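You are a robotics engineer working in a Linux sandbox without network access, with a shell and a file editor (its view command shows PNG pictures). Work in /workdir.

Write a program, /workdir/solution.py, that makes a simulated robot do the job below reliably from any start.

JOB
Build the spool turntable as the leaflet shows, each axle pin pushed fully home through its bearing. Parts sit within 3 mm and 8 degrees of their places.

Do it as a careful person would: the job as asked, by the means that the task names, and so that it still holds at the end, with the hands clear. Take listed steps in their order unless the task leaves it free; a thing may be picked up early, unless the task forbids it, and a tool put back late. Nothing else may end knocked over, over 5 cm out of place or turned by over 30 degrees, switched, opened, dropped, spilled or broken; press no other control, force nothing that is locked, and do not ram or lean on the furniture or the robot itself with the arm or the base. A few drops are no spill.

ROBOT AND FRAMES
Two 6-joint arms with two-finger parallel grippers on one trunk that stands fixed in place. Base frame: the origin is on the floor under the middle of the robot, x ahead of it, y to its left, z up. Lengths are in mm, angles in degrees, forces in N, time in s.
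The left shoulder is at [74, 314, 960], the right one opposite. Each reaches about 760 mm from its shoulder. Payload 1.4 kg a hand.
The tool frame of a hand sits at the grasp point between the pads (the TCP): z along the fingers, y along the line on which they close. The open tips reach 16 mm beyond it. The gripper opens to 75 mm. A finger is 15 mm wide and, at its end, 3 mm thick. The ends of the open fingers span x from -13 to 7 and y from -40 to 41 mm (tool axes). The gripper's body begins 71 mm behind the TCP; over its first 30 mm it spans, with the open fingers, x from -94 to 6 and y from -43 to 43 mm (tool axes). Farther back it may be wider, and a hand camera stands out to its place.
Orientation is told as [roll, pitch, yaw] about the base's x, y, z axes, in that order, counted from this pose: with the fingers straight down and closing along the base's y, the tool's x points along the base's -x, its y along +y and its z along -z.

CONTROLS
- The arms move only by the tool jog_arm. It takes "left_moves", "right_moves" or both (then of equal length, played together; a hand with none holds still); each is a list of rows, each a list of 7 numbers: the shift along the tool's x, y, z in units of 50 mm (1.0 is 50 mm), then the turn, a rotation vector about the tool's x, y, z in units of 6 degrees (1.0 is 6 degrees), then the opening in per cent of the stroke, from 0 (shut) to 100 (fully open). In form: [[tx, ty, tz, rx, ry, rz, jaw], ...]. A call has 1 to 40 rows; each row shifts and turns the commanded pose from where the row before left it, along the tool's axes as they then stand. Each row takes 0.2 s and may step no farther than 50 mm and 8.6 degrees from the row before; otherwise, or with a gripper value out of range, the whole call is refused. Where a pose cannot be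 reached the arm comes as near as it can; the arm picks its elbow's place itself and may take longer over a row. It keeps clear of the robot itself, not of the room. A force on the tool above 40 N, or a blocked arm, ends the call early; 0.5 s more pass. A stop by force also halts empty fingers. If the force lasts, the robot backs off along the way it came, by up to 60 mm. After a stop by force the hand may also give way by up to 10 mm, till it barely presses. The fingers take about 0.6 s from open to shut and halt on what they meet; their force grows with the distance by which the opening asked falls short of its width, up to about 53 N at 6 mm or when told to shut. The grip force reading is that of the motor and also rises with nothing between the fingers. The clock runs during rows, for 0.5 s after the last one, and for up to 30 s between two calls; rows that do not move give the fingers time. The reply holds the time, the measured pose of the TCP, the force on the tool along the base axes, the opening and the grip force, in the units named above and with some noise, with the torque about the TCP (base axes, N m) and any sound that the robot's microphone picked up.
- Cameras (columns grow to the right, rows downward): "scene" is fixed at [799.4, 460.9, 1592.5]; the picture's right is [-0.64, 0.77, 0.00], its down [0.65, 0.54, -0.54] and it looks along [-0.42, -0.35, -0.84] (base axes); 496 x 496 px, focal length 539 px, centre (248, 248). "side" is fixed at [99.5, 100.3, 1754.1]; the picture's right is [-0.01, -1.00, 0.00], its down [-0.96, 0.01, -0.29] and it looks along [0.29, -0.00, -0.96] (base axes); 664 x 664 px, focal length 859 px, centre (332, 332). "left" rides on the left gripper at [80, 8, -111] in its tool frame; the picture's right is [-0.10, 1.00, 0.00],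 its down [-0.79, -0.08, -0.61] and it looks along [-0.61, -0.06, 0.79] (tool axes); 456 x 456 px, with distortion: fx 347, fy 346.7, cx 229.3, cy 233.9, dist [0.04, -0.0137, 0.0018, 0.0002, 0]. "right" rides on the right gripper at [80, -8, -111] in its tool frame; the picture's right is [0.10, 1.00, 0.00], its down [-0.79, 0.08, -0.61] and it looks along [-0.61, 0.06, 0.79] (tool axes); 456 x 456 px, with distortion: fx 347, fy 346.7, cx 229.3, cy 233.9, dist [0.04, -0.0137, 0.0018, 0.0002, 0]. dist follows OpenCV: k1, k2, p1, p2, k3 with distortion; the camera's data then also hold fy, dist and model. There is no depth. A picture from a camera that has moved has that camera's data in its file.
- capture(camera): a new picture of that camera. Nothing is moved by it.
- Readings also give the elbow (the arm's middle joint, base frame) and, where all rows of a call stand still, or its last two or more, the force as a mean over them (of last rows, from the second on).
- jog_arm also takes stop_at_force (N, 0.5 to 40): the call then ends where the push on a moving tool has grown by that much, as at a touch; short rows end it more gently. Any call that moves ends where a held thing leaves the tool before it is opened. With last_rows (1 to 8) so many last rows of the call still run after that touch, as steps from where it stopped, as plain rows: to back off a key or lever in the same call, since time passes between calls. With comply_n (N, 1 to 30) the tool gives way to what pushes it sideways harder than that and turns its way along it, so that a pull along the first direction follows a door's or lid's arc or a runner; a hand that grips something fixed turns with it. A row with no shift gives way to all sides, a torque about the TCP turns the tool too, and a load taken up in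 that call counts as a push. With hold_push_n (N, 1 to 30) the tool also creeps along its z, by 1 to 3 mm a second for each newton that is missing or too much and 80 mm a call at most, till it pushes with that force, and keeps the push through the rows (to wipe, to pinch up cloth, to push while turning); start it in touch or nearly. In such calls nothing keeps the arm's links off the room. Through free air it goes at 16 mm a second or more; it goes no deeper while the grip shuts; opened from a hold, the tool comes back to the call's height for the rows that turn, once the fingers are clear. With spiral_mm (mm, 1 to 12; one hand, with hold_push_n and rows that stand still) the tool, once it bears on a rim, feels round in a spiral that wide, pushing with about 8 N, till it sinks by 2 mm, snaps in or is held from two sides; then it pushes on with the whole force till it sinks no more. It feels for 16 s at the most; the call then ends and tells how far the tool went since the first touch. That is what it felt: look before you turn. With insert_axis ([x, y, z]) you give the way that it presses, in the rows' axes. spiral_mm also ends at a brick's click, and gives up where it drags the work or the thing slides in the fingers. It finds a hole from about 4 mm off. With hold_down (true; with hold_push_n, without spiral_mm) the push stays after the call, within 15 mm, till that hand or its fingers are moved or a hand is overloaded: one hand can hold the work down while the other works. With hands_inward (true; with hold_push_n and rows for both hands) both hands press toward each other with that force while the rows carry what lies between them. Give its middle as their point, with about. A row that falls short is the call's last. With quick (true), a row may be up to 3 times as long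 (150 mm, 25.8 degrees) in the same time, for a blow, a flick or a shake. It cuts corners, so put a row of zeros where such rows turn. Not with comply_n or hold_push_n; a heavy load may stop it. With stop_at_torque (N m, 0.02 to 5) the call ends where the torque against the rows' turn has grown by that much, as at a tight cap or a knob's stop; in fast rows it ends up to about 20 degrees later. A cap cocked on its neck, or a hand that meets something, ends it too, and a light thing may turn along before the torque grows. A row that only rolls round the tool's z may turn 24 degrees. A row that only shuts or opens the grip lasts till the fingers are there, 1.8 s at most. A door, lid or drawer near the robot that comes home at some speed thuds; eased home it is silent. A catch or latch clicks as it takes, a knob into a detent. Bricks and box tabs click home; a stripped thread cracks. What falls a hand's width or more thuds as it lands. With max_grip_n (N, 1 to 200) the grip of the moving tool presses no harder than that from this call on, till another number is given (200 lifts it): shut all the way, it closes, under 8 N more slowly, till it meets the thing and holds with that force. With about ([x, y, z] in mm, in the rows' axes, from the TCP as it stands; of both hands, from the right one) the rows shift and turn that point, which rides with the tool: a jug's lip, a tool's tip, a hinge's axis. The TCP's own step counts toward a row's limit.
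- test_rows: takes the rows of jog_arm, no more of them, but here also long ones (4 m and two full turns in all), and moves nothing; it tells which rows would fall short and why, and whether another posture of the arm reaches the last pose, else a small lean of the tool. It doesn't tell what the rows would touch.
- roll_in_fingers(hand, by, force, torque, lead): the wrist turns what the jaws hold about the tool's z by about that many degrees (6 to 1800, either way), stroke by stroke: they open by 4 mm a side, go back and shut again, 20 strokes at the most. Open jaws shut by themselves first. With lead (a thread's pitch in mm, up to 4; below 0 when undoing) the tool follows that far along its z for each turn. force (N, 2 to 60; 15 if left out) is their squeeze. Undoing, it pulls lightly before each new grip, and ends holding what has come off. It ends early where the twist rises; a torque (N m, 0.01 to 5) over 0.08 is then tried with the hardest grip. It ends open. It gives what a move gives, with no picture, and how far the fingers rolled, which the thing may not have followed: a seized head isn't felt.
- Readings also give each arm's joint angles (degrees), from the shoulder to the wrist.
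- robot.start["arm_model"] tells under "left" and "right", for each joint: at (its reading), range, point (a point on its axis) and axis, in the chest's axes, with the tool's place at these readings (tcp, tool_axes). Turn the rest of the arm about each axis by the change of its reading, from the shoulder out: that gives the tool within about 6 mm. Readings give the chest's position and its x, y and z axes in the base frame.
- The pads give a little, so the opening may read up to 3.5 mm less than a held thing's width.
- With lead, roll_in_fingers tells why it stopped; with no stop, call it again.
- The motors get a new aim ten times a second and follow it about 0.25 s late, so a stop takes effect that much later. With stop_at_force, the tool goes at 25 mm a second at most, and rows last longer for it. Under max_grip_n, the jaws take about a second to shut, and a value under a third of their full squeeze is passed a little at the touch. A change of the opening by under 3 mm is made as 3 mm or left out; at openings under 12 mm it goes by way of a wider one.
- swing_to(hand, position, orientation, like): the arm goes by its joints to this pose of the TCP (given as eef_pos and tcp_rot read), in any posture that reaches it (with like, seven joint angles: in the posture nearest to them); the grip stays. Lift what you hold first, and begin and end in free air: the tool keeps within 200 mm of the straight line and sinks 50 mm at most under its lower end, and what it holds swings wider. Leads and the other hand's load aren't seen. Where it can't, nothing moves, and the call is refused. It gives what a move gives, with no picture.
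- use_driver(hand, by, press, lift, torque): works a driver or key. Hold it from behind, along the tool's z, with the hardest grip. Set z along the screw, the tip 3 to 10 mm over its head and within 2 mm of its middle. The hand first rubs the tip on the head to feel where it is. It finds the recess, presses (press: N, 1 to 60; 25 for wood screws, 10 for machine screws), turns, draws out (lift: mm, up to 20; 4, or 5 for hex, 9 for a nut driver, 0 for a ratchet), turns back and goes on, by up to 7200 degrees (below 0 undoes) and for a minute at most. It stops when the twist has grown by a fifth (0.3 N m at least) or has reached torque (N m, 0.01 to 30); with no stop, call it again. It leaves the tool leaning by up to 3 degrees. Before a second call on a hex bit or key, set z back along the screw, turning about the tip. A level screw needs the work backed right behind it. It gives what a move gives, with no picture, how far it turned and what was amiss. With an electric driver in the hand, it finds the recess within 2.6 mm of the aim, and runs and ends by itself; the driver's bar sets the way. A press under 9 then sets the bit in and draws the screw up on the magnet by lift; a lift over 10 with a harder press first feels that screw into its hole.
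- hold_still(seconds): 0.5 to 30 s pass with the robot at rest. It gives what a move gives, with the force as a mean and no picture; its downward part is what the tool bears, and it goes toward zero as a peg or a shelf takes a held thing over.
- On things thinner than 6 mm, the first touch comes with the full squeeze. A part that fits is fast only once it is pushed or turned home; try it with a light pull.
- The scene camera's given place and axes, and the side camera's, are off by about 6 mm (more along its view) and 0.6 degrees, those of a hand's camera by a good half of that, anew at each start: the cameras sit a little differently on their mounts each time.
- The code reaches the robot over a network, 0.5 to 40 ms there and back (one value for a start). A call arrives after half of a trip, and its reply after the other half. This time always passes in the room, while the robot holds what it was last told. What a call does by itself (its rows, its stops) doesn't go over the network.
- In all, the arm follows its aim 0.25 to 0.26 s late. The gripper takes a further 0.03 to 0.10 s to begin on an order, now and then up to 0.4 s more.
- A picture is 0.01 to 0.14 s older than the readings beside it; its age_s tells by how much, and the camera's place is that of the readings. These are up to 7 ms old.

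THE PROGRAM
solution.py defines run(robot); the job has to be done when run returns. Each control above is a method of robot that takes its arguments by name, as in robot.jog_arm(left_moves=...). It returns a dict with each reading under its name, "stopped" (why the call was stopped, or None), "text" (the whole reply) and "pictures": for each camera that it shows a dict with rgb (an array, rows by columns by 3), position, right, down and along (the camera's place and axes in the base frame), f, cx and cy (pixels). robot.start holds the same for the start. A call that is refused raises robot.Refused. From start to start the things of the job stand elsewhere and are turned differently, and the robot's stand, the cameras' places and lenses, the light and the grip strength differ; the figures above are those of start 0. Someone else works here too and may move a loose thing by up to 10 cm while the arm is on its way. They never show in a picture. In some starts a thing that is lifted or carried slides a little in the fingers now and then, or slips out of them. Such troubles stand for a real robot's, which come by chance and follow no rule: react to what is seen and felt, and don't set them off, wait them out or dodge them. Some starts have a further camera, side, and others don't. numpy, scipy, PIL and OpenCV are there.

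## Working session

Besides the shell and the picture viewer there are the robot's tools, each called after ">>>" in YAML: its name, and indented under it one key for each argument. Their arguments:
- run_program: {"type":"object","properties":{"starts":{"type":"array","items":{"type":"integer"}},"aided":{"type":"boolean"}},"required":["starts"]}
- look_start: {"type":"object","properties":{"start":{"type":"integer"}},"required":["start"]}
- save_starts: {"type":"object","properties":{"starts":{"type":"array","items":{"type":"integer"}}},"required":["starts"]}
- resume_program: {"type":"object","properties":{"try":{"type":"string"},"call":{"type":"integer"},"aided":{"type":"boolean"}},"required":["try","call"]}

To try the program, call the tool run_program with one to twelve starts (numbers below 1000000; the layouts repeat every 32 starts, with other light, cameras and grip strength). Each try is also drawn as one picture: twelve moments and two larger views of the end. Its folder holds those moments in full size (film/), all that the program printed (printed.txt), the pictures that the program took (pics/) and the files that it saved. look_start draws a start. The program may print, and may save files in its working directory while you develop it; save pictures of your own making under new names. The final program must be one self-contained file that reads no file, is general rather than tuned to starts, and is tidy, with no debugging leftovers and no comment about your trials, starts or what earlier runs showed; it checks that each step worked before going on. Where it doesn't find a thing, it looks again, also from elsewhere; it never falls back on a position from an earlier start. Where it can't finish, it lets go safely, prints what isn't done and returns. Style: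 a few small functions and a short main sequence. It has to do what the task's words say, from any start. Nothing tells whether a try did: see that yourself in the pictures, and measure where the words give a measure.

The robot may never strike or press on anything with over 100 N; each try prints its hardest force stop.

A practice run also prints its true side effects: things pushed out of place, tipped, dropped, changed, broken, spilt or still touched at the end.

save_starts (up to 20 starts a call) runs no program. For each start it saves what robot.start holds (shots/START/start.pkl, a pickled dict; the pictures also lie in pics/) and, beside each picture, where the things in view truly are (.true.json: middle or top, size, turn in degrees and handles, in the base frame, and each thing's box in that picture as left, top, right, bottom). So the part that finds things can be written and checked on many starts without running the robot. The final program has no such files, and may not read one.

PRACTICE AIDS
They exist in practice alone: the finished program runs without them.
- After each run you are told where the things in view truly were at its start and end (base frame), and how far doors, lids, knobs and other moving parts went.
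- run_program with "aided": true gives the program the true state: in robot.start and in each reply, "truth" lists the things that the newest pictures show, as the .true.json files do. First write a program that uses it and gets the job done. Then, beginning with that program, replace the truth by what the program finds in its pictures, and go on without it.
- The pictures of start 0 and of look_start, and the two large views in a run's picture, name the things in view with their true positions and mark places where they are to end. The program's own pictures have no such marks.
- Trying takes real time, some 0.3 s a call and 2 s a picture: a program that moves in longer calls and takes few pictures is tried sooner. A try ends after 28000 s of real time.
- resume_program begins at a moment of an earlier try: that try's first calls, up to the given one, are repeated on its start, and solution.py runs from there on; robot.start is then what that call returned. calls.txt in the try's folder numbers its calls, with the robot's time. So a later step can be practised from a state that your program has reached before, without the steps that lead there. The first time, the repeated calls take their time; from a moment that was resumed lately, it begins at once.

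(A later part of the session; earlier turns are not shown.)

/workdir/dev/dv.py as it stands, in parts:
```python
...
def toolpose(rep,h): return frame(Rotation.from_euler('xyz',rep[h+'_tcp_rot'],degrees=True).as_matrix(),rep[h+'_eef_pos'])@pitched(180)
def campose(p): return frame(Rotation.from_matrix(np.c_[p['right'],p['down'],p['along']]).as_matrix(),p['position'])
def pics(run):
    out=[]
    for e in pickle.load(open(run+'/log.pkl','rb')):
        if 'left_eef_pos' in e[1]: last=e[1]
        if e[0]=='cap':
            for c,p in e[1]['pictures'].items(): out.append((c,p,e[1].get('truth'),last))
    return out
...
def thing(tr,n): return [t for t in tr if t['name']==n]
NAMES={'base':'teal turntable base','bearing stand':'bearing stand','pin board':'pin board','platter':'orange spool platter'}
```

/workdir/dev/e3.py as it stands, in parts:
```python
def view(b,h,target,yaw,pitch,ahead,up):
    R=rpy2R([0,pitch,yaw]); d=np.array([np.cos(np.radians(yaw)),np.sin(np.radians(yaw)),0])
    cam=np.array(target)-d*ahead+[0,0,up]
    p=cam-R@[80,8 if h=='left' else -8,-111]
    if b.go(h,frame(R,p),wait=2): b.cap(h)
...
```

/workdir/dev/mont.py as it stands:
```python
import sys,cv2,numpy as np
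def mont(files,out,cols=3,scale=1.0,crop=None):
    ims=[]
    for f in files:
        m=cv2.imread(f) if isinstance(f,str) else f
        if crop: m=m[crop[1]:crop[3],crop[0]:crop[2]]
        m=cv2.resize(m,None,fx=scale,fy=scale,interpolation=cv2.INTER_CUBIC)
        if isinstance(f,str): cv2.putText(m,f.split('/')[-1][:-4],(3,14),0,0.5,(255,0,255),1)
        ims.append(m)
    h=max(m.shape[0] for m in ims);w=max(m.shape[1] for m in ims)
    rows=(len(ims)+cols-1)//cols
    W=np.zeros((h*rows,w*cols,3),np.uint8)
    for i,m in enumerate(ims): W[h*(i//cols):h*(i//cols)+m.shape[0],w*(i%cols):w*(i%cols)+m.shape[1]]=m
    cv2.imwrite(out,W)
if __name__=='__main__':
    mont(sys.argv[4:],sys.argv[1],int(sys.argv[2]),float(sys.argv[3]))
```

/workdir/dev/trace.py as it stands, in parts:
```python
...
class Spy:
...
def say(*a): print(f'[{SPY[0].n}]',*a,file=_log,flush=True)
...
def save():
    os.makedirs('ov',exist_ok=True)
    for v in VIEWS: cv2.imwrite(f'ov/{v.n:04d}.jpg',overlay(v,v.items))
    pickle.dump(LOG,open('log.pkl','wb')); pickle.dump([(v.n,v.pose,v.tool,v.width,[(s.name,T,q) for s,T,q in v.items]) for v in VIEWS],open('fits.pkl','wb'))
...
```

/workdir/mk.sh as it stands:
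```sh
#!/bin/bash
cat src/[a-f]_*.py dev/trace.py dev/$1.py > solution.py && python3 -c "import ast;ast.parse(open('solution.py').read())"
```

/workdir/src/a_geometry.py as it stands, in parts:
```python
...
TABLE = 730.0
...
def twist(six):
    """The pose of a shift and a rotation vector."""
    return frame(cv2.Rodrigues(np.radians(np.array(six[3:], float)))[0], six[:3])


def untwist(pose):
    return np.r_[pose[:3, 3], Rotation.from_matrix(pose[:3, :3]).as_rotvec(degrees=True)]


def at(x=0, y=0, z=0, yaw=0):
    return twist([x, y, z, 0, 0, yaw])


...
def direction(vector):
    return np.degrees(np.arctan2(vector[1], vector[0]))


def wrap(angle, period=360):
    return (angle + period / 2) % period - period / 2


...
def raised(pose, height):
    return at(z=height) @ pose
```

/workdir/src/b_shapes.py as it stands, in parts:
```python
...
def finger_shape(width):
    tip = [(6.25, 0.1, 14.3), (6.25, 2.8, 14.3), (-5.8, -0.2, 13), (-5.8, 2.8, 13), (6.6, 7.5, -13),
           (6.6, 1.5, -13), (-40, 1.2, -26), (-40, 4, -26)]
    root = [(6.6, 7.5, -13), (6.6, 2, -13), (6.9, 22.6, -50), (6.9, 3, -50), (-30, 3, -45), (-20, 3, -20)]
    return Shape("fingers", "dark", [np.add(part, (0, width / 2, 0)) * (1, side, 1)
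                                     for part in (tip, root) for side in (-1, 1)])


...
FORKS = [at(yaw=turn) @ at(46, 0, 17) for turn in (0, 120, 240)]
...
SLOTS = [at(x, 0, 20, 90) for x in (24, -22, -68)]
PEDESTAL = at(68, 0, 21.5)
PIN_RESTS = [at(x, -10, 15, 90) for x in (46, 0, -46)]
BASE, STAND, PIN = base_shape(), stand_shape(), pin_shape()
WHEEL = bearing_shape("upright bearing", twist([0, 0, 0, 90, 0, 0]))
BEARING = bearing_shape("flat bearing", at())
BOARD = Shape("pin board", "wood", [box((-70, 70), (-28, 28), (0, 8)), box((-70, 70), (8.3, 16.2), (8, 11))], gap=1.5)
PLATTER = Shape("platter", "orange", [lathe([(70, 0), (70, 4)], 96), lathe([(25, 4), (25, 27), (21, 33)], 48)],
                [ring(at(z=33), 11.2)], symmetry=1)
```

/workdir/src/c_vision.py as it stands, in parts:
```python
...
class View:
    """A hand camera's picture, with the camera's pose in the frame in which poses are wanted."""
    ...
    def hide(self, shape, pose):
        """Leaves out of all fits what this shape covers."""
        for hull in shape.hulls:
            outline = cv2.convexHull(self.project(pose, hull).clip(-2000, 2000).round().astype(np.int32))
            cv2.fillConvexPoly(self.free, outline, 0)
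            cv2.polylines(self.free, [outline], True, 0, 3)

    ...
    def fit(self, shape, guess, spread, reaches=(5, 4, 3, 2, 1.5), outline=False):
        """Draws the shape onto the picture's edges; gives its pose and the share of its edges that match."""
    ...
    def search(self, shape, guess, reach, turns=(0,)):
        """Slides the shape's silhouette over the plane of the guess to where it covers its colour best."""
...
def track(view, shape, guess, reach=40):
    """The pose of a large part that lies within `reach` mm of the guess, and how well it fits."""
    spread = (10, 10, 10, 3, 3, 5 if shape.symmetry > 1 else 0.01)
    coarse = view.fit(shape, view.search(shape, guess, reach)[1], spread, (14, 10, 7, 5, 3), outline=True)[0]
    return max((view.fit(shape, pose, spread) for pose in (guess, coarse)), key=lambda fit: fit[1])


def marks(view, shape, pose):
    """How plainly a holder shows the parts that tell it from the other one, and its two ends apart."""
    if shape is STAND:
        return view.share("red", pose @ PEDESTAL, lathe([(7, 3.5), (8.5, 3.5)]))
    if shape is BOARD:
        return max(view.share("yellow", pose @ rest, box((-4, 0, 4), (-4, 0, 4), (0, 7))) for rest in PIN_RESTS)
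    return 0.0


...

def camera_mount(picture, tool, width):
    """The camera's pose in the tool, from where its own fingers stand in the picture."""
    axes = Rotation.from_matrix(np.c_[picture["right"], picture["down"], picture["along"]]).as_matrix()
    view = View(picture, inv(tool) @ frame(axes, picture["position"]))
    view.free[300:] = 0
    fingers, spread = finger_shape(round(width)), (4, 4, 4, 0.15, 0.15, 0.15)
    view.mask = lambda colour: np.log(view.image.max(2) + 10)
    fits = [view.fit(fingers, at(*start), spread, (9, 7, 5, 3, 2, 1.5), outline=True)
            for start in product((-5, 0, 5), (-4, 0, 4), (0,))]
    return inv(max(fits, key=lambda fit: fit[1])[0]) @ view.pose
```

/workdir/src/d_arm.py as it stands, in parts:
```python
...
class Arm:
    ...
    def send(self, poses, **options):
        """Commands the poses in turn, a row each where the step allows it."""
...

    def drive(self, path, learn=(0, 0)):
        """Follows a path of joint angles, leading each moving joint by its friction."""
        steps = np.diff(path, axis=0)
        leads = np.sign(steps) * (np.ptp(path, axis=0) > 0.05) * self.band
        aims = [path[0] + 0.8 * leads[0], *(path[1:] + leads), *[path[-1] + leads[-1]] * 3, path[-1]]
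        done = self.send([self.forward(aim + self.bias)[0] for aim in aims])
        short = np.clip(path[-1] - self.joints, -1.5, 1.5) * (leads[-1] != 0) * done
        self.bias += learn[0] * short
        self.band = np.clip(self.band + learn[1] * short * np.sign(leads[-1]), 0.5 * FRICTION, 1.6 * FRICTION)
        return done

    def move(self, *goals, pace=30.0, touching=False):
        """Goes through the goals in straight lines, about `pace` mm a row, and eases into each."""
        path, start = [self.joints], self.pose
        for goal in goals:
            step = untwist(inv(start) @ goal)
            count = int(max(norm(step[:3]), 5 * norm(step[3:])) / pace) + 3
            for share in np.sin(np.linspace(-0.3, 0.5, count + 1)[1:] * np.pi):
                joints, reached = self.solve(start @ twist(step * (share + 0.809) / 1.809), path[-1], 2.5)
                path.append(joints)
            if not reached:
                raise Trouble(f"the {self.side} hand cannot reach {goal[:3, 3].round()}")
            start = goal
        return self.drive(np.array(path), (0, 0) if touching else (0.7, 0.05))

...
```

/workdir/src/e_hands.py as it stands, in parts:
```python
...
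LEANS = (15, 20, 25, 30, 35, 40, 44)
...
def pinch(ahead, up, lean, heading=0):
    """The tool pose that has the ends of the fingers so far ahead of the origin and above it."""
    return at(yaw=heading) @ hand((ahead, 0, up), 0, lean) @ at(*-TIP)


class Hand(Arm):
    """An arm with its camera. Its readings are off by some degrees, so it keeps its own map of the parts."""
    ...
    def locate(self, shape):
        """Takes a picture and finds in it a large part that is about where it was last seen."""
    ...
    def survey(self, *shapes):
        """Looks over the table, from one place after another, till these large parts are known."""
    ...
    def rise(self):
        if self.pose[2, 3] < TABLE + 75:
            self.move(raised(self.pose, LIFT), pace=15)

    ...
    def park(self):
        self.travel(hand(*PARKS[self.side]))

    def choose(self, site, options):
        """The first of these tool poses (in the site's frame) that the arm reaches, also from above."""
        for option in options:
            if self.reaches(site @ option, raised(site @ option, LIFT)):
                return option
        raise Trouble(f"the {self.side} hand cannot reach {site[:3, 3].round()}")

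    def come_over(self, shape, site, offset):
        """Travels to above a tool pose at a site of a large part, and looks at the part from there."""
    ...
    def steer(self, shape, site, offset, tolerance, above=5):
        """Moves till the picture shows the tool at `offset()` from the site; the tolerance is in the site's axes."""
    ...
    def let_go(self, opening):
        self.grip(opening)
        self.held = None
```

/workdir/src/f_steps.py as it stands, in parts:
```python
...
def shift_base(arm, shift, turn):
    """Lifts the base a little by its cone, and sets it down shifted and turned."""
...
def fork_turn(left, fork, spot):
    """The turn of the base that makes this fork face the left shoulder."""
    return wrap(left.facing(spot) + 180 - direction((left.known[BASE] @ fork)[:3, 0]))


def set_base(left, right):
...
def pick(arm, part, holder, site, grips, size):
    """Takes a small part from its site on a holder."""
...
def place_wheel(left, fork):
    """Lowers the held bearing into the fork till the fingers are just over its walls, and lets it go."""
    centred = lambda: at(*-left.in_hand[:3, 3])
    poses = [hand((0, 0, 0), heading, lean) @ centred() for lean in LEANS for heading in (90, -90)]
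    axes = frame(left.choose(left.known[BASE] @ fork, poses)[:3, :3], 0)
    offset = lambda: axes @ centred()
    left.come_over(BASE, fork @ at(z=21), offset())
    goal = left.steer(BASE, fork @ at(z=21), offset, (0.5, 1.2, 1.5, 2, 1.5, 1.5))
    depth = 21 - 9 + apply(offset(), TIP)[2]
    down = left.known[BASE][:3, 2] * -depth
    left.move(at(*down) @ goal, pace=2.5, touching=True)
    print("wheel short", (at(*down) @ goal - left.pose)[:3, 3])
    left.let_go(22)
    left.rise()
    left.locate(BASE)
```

View /workdir/pics/m1.png

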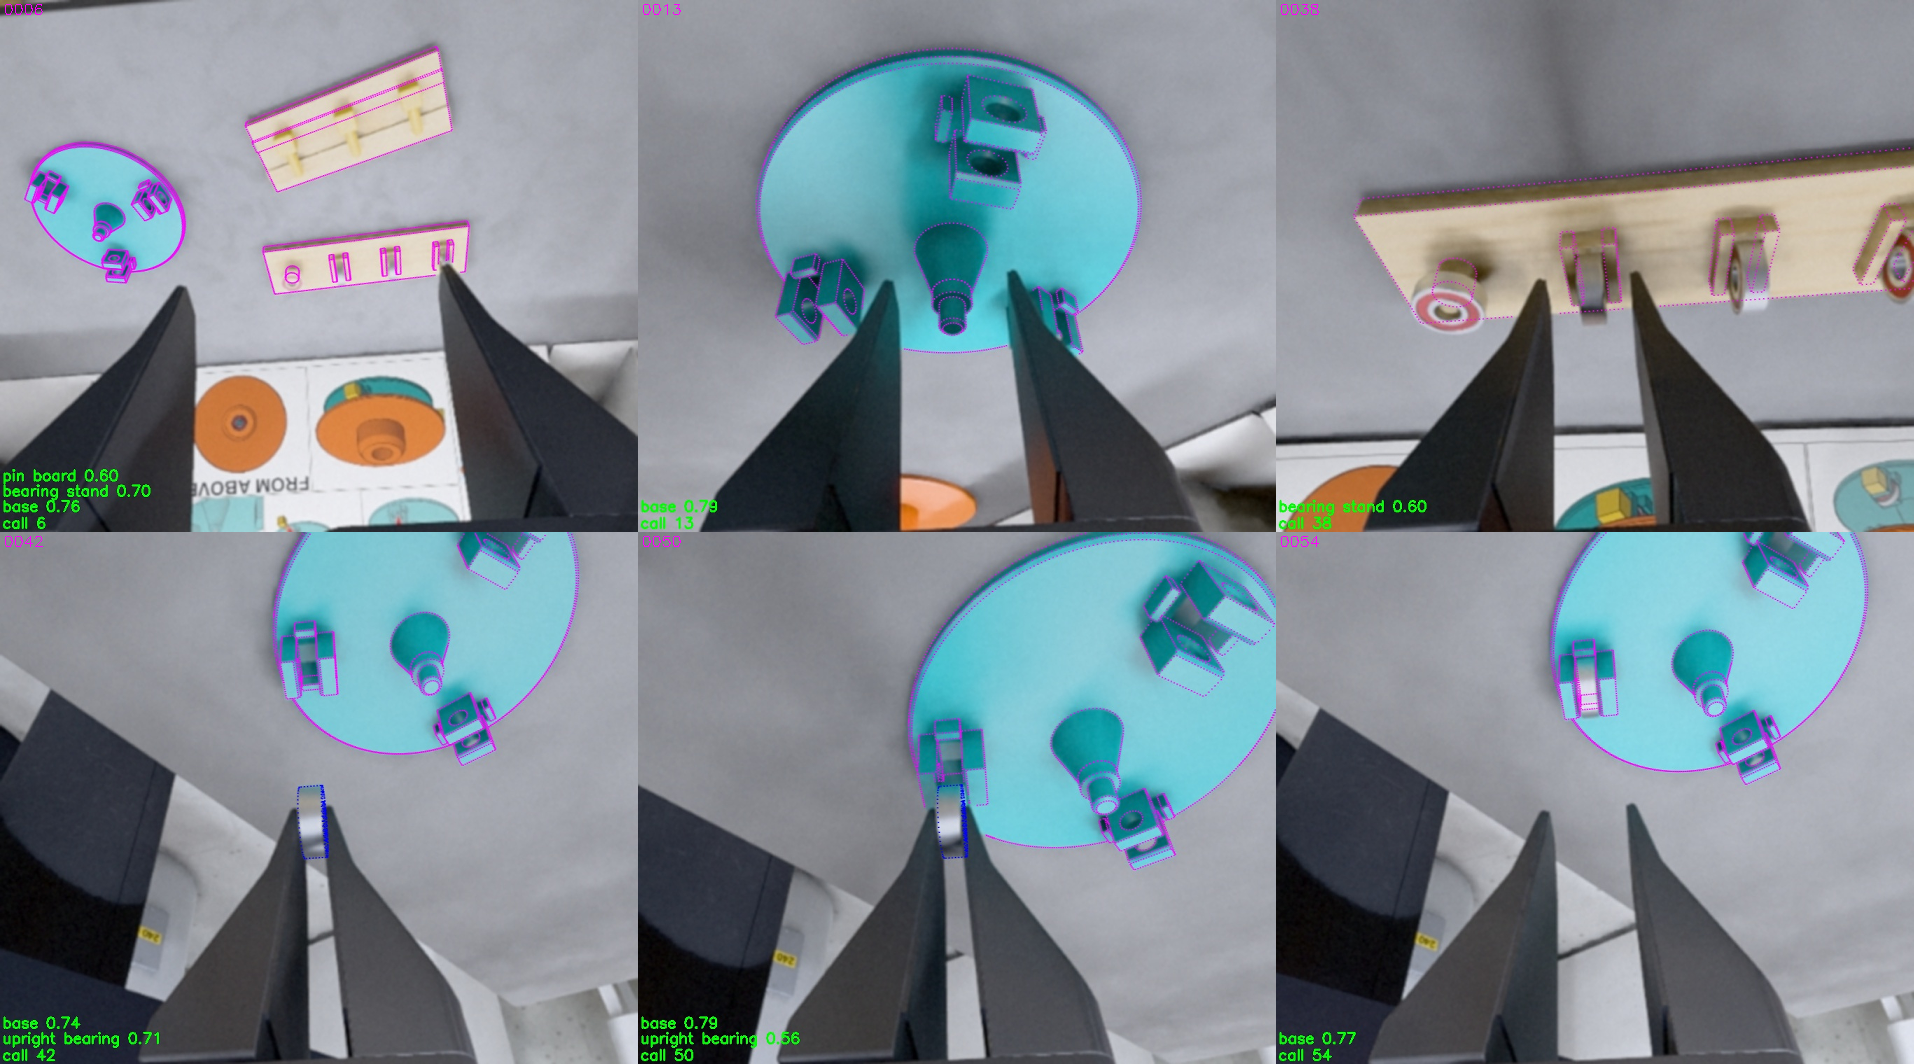

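```bash
cd /workdir && python3 - <<'EOF'
s=open('src/c_vision.py').read()
a=s.index('def marks'); b=s.index('def camera_mount')
s=s[:a]+'''def load_seen(view, shape, pose):
    """How well each small part fits the picture at its place on this holder."""
    return [view.fit(part, pose @ site, (1, 1, 1, 1, 1, 1), (2, 1.5))[1] for part, site in LOADS.get(shape, ())]


def discover(view, shape, table):
    """The pose of a large part that stands anywhere in plain view, however turned, or None."""
    holder = shape in LOADS
    score, pose = view.search(shape, table, 400, range(0, 180, 6) if holder else (0,))
    if score < 0.55:
        return None
    pose = view.fit(shape, view.search(shape, pose, 20)[1], (8, 8, 10, 2, 2, 5), (8, 6, 4, 3), outline=True)[0]
    fits = [view.fit(shape, pose @ at(yaw=turn), (4, 4, 6, 2, 2, 2), (3, 2, 1.5))
            for turn in range(0, shape.symmetry, 180 if holder else 5)]
    pose = max(fits, key=lambda fit: fit[1] + sum(load_seen(view, shape, fit[0])) / 3)[0]
    pose, quality = view.fit(shape, pose, (10, 10, 10, 3, 3, 5))
    score = view.search(shape, pose, 3)[0]
    DBG.append((score,quality,[(round(f[1],2),np.round(load_seen(view,shape,f[0]),2).tolist()) for f in fits] if holder else ''))
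    return pose


'''+s[b:]
open('src/c_vision.py','w').write(s)
s=open('src/b_shapes.py').read()
s=s.rstrip()+'''
LOADS = {STAND: [(WHEEL, slot) for slot in SLOTS] + [(BEARING, PEDESTAL)], BOARD: [(PIN, rest) for rest in PIN_RESTS]}


'''
open('src/b_shapes.py','w').write(s)
EOF
cat > dev/t1.py <<'EOF'
exec(open('dev/dv.py').read())
DBG=[]; R={}
def data():
    for run in sorted(glob.glob('runs/011*'))+['runs/012_start0']:
        for a in pics(run)[:5 if '011' in run else 2]: yield a
    for i in range(32):
        s=pickle.load(open(f'shots/{i}/start.pkl','rb')); yield 'left',s['pictures']['left'],json.load(open(f'shots/{i}/pics/000_left.true.json'))['things'],s
for c,p,tr,last in data():
        T=toolpose(last,c); v=View(p,campose(p)); v.hide(finger_shape(75),T); v.free[365:]=0; s=''
        d=v.pose[:3,:3]@[0,-.3,1]; table=at(*(v.pose[:3,3]+d*(TABLE-v.pose[2,3])/d[2]))
        for S in (STAND,BOARD):
            P=discover(v,S,table); t=thing(tr,NAMES[S.name])
            if P is None or DBG[-1][0]<.65 or DBG[-1][1]<.45: continue
            ok=t and norm(P[:2,3]-t[0]['centre'][:2])<40; ang=t and abs(wrap(direction(P[:3,0])-t[0]['yaw']))
            o=sorted(DBG[-1][2],key=lambda f:-f[0]-sum(f[1])/3)
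            R.setdefault((S.name,bool(ok)),[]).append(f"{DBG[-1][0]:.2f}/{DBG[-1][1]:.2f} {max(o[0][1]):.2f} {np.mean(o[0][1]):.2f} d{o[0][0]-o[1][0]+(sum(o[0][1])-sum(o[1][1]))/3:.2f}"+('!ANG' if ok and ang>6 else '')+('' if ok else f'@{P[0,3]:.0f}'))
for k in sorted(R): print(k,' | '.join(sorted(R[k])))
EOF
time python3 dev/t1.py
```

```text
('bearing stand', True) 0.65/0.73 0.73 0.68 d0.34 | 0.67/0.51 0.38 0.19 d0.16!ANG | 0.67/0.78 0.64 0.62 d0.27 | 0.68/0.62 0.50 0.33 d0.06!ANG | 0.68/0.69 0.70 0.62 d0.17 | 0.70/0.72 0.76 0.51 d0.16 | 0.70/0.74 0.72 0.53 d0.02 | 0.71/0.74 0.79 0.72 d0.31 | 0.73/0.70 0.66 0.56 d0.22 | 0.73/0.75 0.76 0.73 d0.32 | 0.73/0.75 0.78 0.68 d0.43 | 0.76/0.75 0.76 0.65 d0.17 | 0.77/0.64 0.72 0.68 d0.51 | 0.77/0.73 0.79 0.66 d0.29 | 0.78/0.68 0.73 0.66 d0.49 | 0.79/0.72 0.80 0.73 d0.28 | 0.79/0.74 0.86 0.77 d0.57 | 0.80/0.67 0.66 0.63 d0.19 | 0.80/0.68 0.68 0.61 d0.39 | 0.80/0.69 0.82 0.72 d0.25 | 0.80/0.71 0.76 0.70 d0.33 | 0.81/0.69 0.79 0.72 d0.45 | 0.81/0.71 0.94 0.71 d0.30 | 0.81/0.73 0.71 0.63 d0.29 | 0.82/0.67 0.87 0.76 d0.55 | 0.82/0.71 0.91 0.70 d0.47 | 0.82/0.76 0.80 0.72 d0.31 | 0.82/0.79 0.69 0.67 d0.30 | 0.84/0.82 0.78 0.74 d0.30
('pin board', False) 0.66/0.53 0.45 0.40 d0.01@619 | 0.66/0.66 0.82 0.37 d0.39@399 | 0.76/0.49 0.57 0.51 d0.02@527 | 0.79/0.54 0.41 0.35 d0.04@596 | 0.81/0.60 0.28 0.24 d0.01@691 | 0.82/0.58 0.17 0.16 d0.11@643
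('pin board', True) 0.70/0.73 0.76 0.74 d0.60 | 0.73/0.72 0.92 0.60 d0.55 | 0.76/0.74 0.93 0.89 d0.86 | 0.79/0.72 0.92 0.69 d0.57 | 0.86/0.63 0.71 0.66 d0.44 | 0.86/0.73 0.83 0.80 d0.67 | 0.86/0.81 0.92 0.89 d0.81 | 0.87/0.57 0.88 0.82 d0.62 | 0.90/0.68 0.88 0.84 d0.71 | 0.91/0.71 0.78 0.77 d0.74 | 0.94/0.67 0.77 0.72 d0.39 | 0.94/0.83 0.84 0.79 d0.49 | 0.94/0.85 0.92 0.88 d0.79 | 0.95/0.69 0.84 0.82 d0.69 | 0.95/0.70 0.94 0.93 d0.87 | 0.95/0.72 0.81 0.78 d0.59 | 0.95/0.77 0.88 0.85 d0.76 | 0.95/0.78 0.78 0.77 d0.69 | 0.95/0.80 0.62 0.60 d0.34 | 0.96/0.59 0.79 0.75 d0.58 | 0.96/0.61 0.89 0.86 d0.78 | 0.96/0.66 0.87 0.85 d0.71 | 0.96/0.71 0.76 0.74 d0.64 | 0.96/0.71 0.79 0.77 d0.55 | 0.96/0.76 0.94 0.92 d0.89 | 0.96/0.81 0.92 0.86 d0.75 | 0.97/0.55 0.83 0.79 d0.63 | 0.97/0.56 0.81 0.76 d0.54 | 0.97/0.61 0.86 0.83 d0.46 | 0.97/0.64 0.81 0.80 d0.71 | 0.97/0.69 0.83 0.83 d0.60 | 0.97/0.74 0.87 0.86 d0.71 | 0.97/0.75 0.95 0.92 d0.79 | 0.97/0.76 0.85 0.82 d0.64 | 0.97/0.78 0.81 0.78 d0.76 | 0.98/0.63 0.90 0.86 d0.74 | 0.98/0.63 0.90 0.89 d0.75 | 0.98/0.68 0.86 0.84 d0.68
real	0m43.571s
user	0m58.200s
sys	0m0.991s
```

```bash
cd /workdir && python3 - <<'EOF'
s=open('src/c_vision.py').read()
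a=s.index('    pose = max(fits, key=lambda fit: fit[1] + sum'); b=s.index('def camera_mount')
s=s[:a]+'''    merits = [quality + sum(load_seen(view, shape, turned)) / 3 for turned, quality in fits]
    pose, quality = view.fit(shape, fits[np.argmax(merits)][0], (10, 10, 10, 3, 3, 5))
    if quality < 0.52 or view.search(shape, pose, 3)[0] < (0.7 if holder else 0.85):
        return None
    if holder:
        return pose if np.ptp(merits) > 0.1 and max(load_seen(view, shape, pose)) > 0.6 else None
    return pose if pose[0, 3] < 690 else None    # farther off stands the leaflet with its drawings


'''+s[b:]
s=s.replace('''    return max((view.fit(shape, pose, spread) for pose in (guess, coarse)), key=lambda fit: fit[1])''',
'''    starts = [guess, coarse] + ([coarse @ at(yaw=-6), coarse @ at(yaw=6)] if shape is BASE else [])
    return max((view.fit(shape, pose, spread) for pose in starts), key=lambda fit: fit[1])''')
open('src/c_vision.py','w').write(s)
s=open('src/f_steps.py').read()
s=s.replace('''    print("wheel short", (at(*down) @ goal - left.pose)[:3, 3])\n''','')
s+='''def hold_base(right, left, fork, mode=0):
    """Presses the base onto the table with shut fingers, across from this fork."""
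    right.known[BASE] = left.known[BASE]
    site = fork @ at(-46 - 42, 0, 0)
    grips = [twist([0, 0, 0, 0, -20, 0]) @ pinch(0, 0, lean, heading) for lean in LEANS for heading in (-90, -105, -75)]
    grip = right.choose(right.known[BASE] @ site, grips)
    right.grip(0, 10)
    right.come_over(BASE, site @ at(z=10), grip)
    goal = right.steer(BASE, site @ at(z=-4), lambda: grip, (3, 3, 2, 5, 5, 8))
    if mode:
        right.move(raised(goal, -8 - mode), pace=3, touching=True, relax=False)
    else:
        right.move(raised(goal, -8), pace=3, touching=True)
        down = -right.known[BASE][:3, 2] @ right.pose[:3, :3]
        right.send([right.command] * 12, hold_push_n=12, hold_down=True, insert_axis=[float(v) for v in down])
    say('pressed', (right.pose - goal)[:3, 3], right.reply['right_wrist_force'], right.reply['text'][:300])


def insert_pin(left, fork, depth):
    home = fork @ at(17, 0, 0, 180)
    offset = lambda: inv(left.in_hand)
    left.come_over(BASE, home @ at(-28), offset())
    left.move(left.known[BASE] @ home @ at(-30, 0, 6) @ offset(), pace=12)
    left.locate(BASE)
    goal = left.steer(BASE, home @ at(-24), offset, (1.5, 0.6, 0.6, 3, 1.2, 1.2), above=0)
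    for d in depth:
        target = goal @ left.in_hand @ at(3 + d) @ offset()
        left.move(target, pace=2.5, touching=True)
        say('push', d, 'short', untwist(inv(left.pose @ left.in_hand) @ target @ left.in_hand), left.reply['left_wrist_force'])
        left.locate(BASE)
        say('  pin from home', untwist(inv(left.known[BASE] @ home) @ left.pose @ left.in_hand))
    left.let_go(26)
    left.rise()


def pin_gap(left, fork, guess):
    view = left.locate(BASE)
    home = left.known[BASE] @ fork @ at(17, 0, 0, 180)
    fits = [view.fit(PIN, home @ at(-gap), (2, 0.5, 0.5, 10, 1, 1), (3, 2, 1.5)) for gap in range(0, 20, 2)]
    pose, quality = max(fits, key=lambda fit: fit[1])
    view.items.append((PIN, pose, quality))
    say('pin', quality, untwist(inv(home) @ pose))
    return -(inv(home) @ pose)[0, 3]


def squeeze_pin(left, fork):
    gap = pin_gap(left, fork, 0)
    site = fork @ at(6.5 + gap / 2)
    grip = left.choose(left.known[BASE] @ site, [pinch(-4, -3, lean, heading) for lean in LEANS for heading in (90, -90)])
    left.grip(min(75, 35 + gap + 14))
    left.come_over(BASE, site, grip)
    left.steer(BASE, site, lambda: grip, (2, 1, 1, 2, 2, 2))
    left.grip(0)
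    left.grip(0)
    pin_gap(left, fork, 0)
    left.grip(50)
    pin_gap(left, fork, 0)
    left.rise()
    pin_gap(left, fork, 0)


'''
open('src/f_steps.py','w').write(s)
s=open('src/d_arm.py').read()
s=s.replace("def drive(self, path, learn=(0, 0)):","def drive(self, path, learn=(0, 0), relax=True):").replace("*[path[-1] + leads[-1]] * 3, path[-1]]","*[path[-1] + leads[-1]] * 3] + [path[-1]] * relax")
s=s.replace("pace=30.0, touching=False):","pace=30.0, touching=False, relax=True):").replace("else (0.7, 0.05))","else (0.7, 0.05), relax)")
open('src/d_arm.py','w').write(s)
EOF
cat >> dev/trace.py <<'EOF'
def checkpoint(*hands):
    sh={S.name:S for S in (BASE,STAND,BOARD,PLATTER,PIN,WHEEL,BEARING)}
    st=[{k:(({s.name:T for s,T in v.items()} if k=='known' else getattr(v,'name',v))) for k,v in h.__dict__.items() if k not in('robot','reply')} for h in hands]
    pickle.dump(st,open(f'state_{SPY[0].n}.pkl','wb')); say('CHECKPOINT')
def restore(robot,blob):
    sh={S.name:S for S in (BASE,STAND,BOARD,PLATTER,PIN,WHEEL,BEARING)}; out=[]
    for st in pickle.loads(blob):
        h=Hand.__new__(Hand); h.__dict__.update(st); h.known={sh[k]:T for k,T in st['known'].items()}; h.held=sh.get(h.held); h.robot=robot; h.reply=robot.start; out.append(h)
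    return out
def tr(*names): say('truth',[(t['name'][:6],t['centre'],t['yaw'],t['tilt']) for t in SPY[0].truth or [] if any(n in t['name'] for n in names)])
EOF
cat > dev/m1.py <<'EOF'
def run(robot):
    robot=Spy(robot)
    try:
        left,right=Hand(robot,'left'),Hand(robot,'right')
        left.park(); right.survey(PLATTER); right.park(); left.survey(BASE,STAND,BOARD)
        set_base(left,right)
        forks=sorted(FORKS,key=lambda f:abs(fork_turn(left,f,left.known[BASE][:3,3])))
        for slot,fork in zip(SLOTS,forks):
            pick(left,WHEEL,STAND,slot,[pinch(-4,2,lean,heading) for lean in LEANS for heading in (0,180)],7)
            place_wheel(left,fork)
        for k,(rest,fork) in enumerate(zip(PIN_RESTS,forks)):
            left.grip(30); checkpoint(left,right)
            if k: shift_base(left,(0,0,0),fork_turn(left,fork,left.known[BASE][:3,3]))
            pick(left,PIN,BOARD,rest,[pinch(-3,-3,30)],14)
            hold_base(right,left,fork,[0,8,14][k])
            insert_pin(left,fork,[(8,15),(15,),(15,21,28)][k])
            p=right.pose; right.rise(); say('right rose',(right.pose-p)[:3,3],right.bias); right.grip(75); right.park()
            squeeze_pin(left,fork)
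            tr('pin','teal')
        left.grip(30); checkpoint(left,right)
    finally: save()
EOF
./mk.sh m1
```

```text
(no output)
```

>>> run_program:
  starts: [0]
  aided: true

```text
start 0: the program crashed; ended at 416 s after 218 calls; force stops 0; side effects: tt rest is still touched; picture: runs/013_start0/film.png
truly, at the start (base frame, mm): teal turntable base middle [433.0, 41.0, 748.0], turned 139.0 degrees; skate bearing middle [495.0, 321.0, 750.0], turned -142.0 degrees; yellow axle pin middle [364.0, 288.0, 745.0], turned -74.0 degrees; skate bearing middle [498.0, 275.0, 750.0], turned -143.0 degrees; yellow axle pin middle [377.0, 243.0, 745.0], turned -74.0 degrees; skate bearing middle [501.0, 229.0, 750.0], turned -143.0 degrees; yellow axle pin middle [389.0, 199.0, 745.0], turned -74.0 degrees; skate bearing middle [503.0, 186.0, 751.0], turned -87.0 degrees; orange spool platter middle [535.0, -220.0, 746.0], turned 80.0 degrees; pin board middle [376.0, 243.0, 736.0], turned -74.0 degrees; red scrap tray middle [510.0, 570.0, 741.0], turned -90.0 degrees; knurled collar middle [400.0, 750.0, 736.0], turned -90.0 degrees; blue silicone sock middle [470.0, 700.0, 744.0], turned -90.0 degrees; bearing stand middle [499.0, 253.0, 741.0], turned -87.0 degrees
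truly, at the end (base frame, mm): teal turntable base middle [431.0, 42.0, 748.0], turned 175.0 degrees; skate bearing middle [427.0, -4.0, 747.0], turned 174.0 degrees; yellow axle pin middle [420.0, 279.0, 745.0], turned -62.0 degrees; skate bearing middle [490.0, 71.0, 741.0], turned -70.0 degrees; yellow axle pin middle [442.0, 239.0, 745.0], turned -62.0 degrees; skate bearing middle [394.0, 68.0, 747.0], turned 55.0 degrees; yellow axle pin middle [463.0, 198.0, 745.0], turned -62.0 degrees; skate bearing middle [524.0, 191.0, 751.0], turned -79.0 degrees; orange spool platter middle [535.0, -220.0, 746.0], turned 80.0 degrees; pin board middle [442.0, 238.0, 735.0], turned -63.0 degrees; bearing stand middle [511.0, 258.0, 741.0], turned -79.0 degrees; turntable leaflet middle [729.0, 235.0, 863.0], turned -90.0 degrees; red scrap tray middle [510.0, 570.0, 741.0], turned -90.0 degrees
Traceback (most recent call last):
  File "solution.py", line 830, in run
    pick(left,PIN,BOARD,rest,[pinch(-3,-3,30)],14)
    ~~~~^^^^^^^^^^^^^^^^^^^^^^^^^^^^^^^^^^^^^^^^^^
  File "solution.py", line 778, in g
    try: r=f(*a,**k)
           ~^^^^^^^^
  File "solution.py", line 658, in pick
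    arm.steer(holder, site, lambda: grip, (1.2, 1.2, 1.2, 1.5, 2.5, 2))
    ~~~~~~~~~^^^^^^^^^^^^^^^^^^^^^^^^^^^^^^^^^^^^^^^^^^^^^^^^^^^^^^^^^^
  File "solution.py", line 778, in g
    try: r=f(*a,**k)
           ~^^^^^^^^
  File "solution.py", line 576, in steer
    raise Trouble(f"the {self.side} hand did not get into line with the {shape.name}")
<run_path>.Trouble: the left hand did not get into line with the pin board
```

```bash
cd /workdir; sed -n '/CHECKPOINT/,$p' runs/013_start0/trace.txt | grep -v nudge | cut -c1-330 | head -150
```

```text
[137] CHECKPOINT
[137] == pick ['left', 'pin', 'pin board', '', '', '']
[138]   grip left 32 -> 30.4 0.0
[140]   track pin board q0.66 [379.  237.8 733.4   1.3  -0.7 -74.9] moved [ 0.3 -4.9  0.2  0.1 -0.3  0.3]
[142]   track pin board q0.58 [384.  236.6 730.4   3.1  -0.7 -75.3] moved [ 2.4  4.5 -3.1  1.8 -0.1 -0.4]
[150]   track pin board q0.61 [373.2 235.1 736.5  -0.1  -1.4 -74.8] moved [ -1.3 -10.5   6.7  -3.2  -0.6   0.5]
[155]   track pin board q0.58 [380.5 234.9 733.9   1.1  -0.9 -74.2] moved [ 2.1  7.  -2.7  1.3  0.5  0.6]
[163]   track pin board q0.59 [394.3 233.9 729.7   3.3  -1.4 -73.9] moved [ 4.7 12.9 -4.5  2.1 -0.5  0.2]
[171]   track pin board q0.58 [401.  234.7 729.2   3.4  -1.3 -71.6] moved [ 1.   6.7 -0.9  0.2  0.2  2.3]
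[179]   track pin board q0.58 [407.2 234.7 728.6   3.3  -1.4 -70.7] moved [ 2.   5.7 -1.  -0.1 -0.   0.9]
[187]   track pin board q0.57 [414.6 234.6 727.8   3.4  -1.4 -69.5] moved [ 2.6  6.9 -1.2  0.2  0.1  1.2]
[195]   track pin board q0.57 [423.2 234.1 727.1   3.4  -1.5 -68.5] moved [ 3.4  7.8 -1.3  0.  -0.   1. ]
[203]   track pin board q0.56 [431.8 234.  726.3   3.4  -1.3 -66.8] moved [ 3.3  7.9 -1.3  0.   0.2  1.6]
[211]   track pin board q0.56 [442.4 234.5 725.5   3.9  -1.4 -65.2] moved [ 3.7  9.8 -1.5  0.5  0.   1.6]
[218] TROUBLE in steer : the left hand did not get into line with the pin board
```

```bash
cd /workdir && sed -n '1,200p' runs/013_start0/trace.txt | grep -v "track bearing" | cut -c1-130 | awk -F'[][]' '$2>=84 && $2<=172' ; cd runs/013_start0; ls ov | tr '\n' ' '
```

```text
[88]   nudged to [-0.4  0.5  1.3  0.5 -0.4  0.3]
[89]   held upright bearing q0.71 [ -1.    1.9 -17.7  -0.8  15.4  -1.6] w 6.2
[89]   track base q0.77 [433.5  34.3 733.2  -0.6   2.1 144.4] moved [-0.3 -0.3  0.  -0.1  0.   0.1]
[89]   nudge from [-0.8  0.6  1.5  0.5 -0.5  0.4]
[95]   nudged to [-0.4  0.4  1.4  0.5 -0.7 -0.6]
[96]   held upright bearing q0.63 [ -0.8   2.4 -17.7  -0.8  15.4  -1.7] w 6.2
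[96]   track base q0.76 [433.6  34.5 733.1  -0.6   2.  144.5] moved [ 0.1 -0.2 -0.  -0.  -0.   0. ]
[96]   nudge from [-0.8  0.7  1.3  0.5 -0.7 -0.6]
[102]   nudged to [-0.   0.   1.3  0.5 -0.6 -0.1]
[103]   held upright bearing q0.58 [ -1.    2.7 -17.6  -0.9  15.4  -1.8] w 6.2
[103]   track base q0.76 [433.1  34.2 733.2  -0.6   2.  144.3] moved [ 0.2  0.5  0.1  0.   0.  -0.1]
[103]   nudge from [-0.9 -0.3  1.3  0.5 -0.6 -0.2]
[106]   nudged to [ 0.2  0.1 -0.1  0.8 -0.9  0.2]
[107]   held upright bearing q0.25 [ -0.9   2.8 -17.6  -0.9  15.4  -1.8] w 6.2
[107]   track base q0.76 [433.4  33.9 733.1  -0.5   2.1 144.4] moved [-0.4  0.1 -0.1  0.   0.   0.1]
[107]   steered [ 0.3 -0.2 -0.2  0.8 -0.8  0.3] lean 17
[109]   grip left 22 -> 22.2 0.0
[111]   track base q0.73 [435.2  33.4 733.4  -0.4   2.1 144.4] moved [-1.8 -0.7  0.2  0.1  0.1 -0. ]
[111] == pick ['left', 'upright bearing', 'bearing stand', '', '', '']
[112]   grip left 25 -> 25.4 0.0
[117]   nudge from [ 1.   0.6  1.2  0.1 -0.3 -0.1]
[118]   nudged to [ 0.2  0.2 -0.6 -0.1 -0.1  0.4]
[119]   steered [-0.1 -0.3 -0.7 -0.1  0.   0.3] lean 17
[120]   grip left 0 -> 6.2 52.7
[121] == place_wheel ['left', '']
[123]   held upright bearing q0.75 [ -0.6  -0.1 -18.   -0.3  15.1  -0. ] w 6.2
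[123]   track base q0.71 [433.3  30.1 734.7   0.1   2.  144.4] moved [-0.4  3.8  1.4  0.5 -0.1  0. ]
[125]   held upright bearing q0.74 [ -0.7   0.  -18.   -0.4  15.2  -0.3] w 6.2
[125]   track base q0.73 [431.3  30.  734.5   0.2   2.  144.4] moved [ 1.6  1.2 -0.2  0.1 -0.  -0.1]
[126]   nudge from [ 1.2  0.4  1.8  0.1 -0.  -0. ]
[128]   nudged to [ 0.4 -0.1 -0.2 -0.3 -0.  -0.4]
[129]   held upright bearing q0.73 [ -0.9   0.3 -17.6  -0.3  15.2  -0.3] w 6.2
[129]   track base q0.75 [430.8  29.7 734.9   0.1   2.  144.3] moved [ 0.1  0.5  0.4 -0.1 -0.  -0. ]
[129]   nudge from [ 1.  -0.2 -0.2 -0.3  0.1 -0.5]
[131]   nudged to [ 0.2 -0.  -0.6 -0.2  0.2 -0.5]
[132]   held upright bearing q0.63 [ -1.1   0.1 -17.3  -0.5  15.2  -0.5] w 6.2
[132]   track base q0.73 [430.8  29.7 734.9   0.2   2.  144.3] moved [ 0.   0.   0.1  0.1 -0.   0. ]
[132]   steered [ 0.1  0.2 -0.7 -0.2  0.2 -0.5] lean 17
[134]   grip left 22 -> 22.2 0.0
[136]   track base q0.70 [432.2  29.7 734.9   0.1   2.  144.4] moved [-1.2 -0.8 -0.1 -0.   0.   0.1]
[137]   grip left 30 -> 30.4 0.1
[137] CHECKPOINT
[137] == pick ['left', 'pin', 'pin board', '', '', '']
[138]   grip left 32 -> 30.4 0.0
[140]   track pin board q0.66 [379.  237.8 733.4   1.3  -0.7 -74.9] moved [ 0.3 -4.9  0.2  0.1 -0.3  0.3]
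[142]   track pin board q0.58 [384.  236.6 730.4   3.1  -0.7 -75.3] moved [ 2.4  4.5 -3.1  1.8 -0.1 -0.4]
[143]   nudge from [-0.3 -0.4 -2.  -0.6 -0.   0.2]
[149]   nudged to [-2.7  0.7 -1.7 -0.   0.4 -0.5]
[150]   track pin board q0.61 [373.2 235.1 736.5  -0.1  -1.4 -74.8] moved [ -1.3 -10.5   6.7  -3.2  -0.6   0.5]
[151]   nudge from [-1.4  4.3 -0.9  1.  -0.1  0.1]
[154]   nudged to [ 0.8  0.4  0.1 -0.  -0.4 -0.3]
[155]   track pin board q0.58 [380.5 234.9 733.9   1.1  -0.9 -74.2] moved [ 2.1  7.  -2.7  1.3  0.5  0.6]
[156]   nudge from [ 2.5 -0.9  2.6 -0.4 -1.   0.6]
[162]   nudged to [ 0.4 -1.3  2.1 -0.5 -0.1 -0.2]
[163]   track pin board q0.59 [394.3 233.9 729.7   3.3  -1.4 -73.9] moved [ 4.7 12.9 -4.5  2.1 -0.5  0.2]
[164]   nudge from [-1.8 -0.3 -2.3 -0.3  0.5  0.3]
[170]   nudged to [-2.7  0.3 -2.   0.2  0.7 -0.2]
[171]   track pin board q0.58 [401.  234.7 729.2   3.4  -1.3 -71.6] moved [ 1.   6.7 -0.9  0.2  0.2  2.3]
[172]   nudge from [ 3.4 -1.4 -2.1 -0.6 -0.8  0.5]
0003.jpg 0006.jpg 0009.jpg 0011.jpg 0013.jpg 0018.jpg 0021.jpg 0023.jpg 0030.jpg 0034.jpg 0036.jpg 0041.jpg 0043.jpg 0047.jpg 0050.jpg 0052.jpg 0054.jpg 0058.jpg 0060.jpg 0068.jpg 0075.jpg 0082.jpg 0089.jpg 0096.jpg 0103.jpg 0107.jpg 0111.jpg 0114.jpg 0116.jpg 0119.jpg 0123.jpg 0125.jpg 0129.jpg 0132.jpg 0136.jpg 0140.jpg 0142.jpg 0150.jpg 0155.jpg 0163.jpg 0171.jpg 0179.jpg 0187.jpg 0195.jpg 0203.jpg 0211.jpg 
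```

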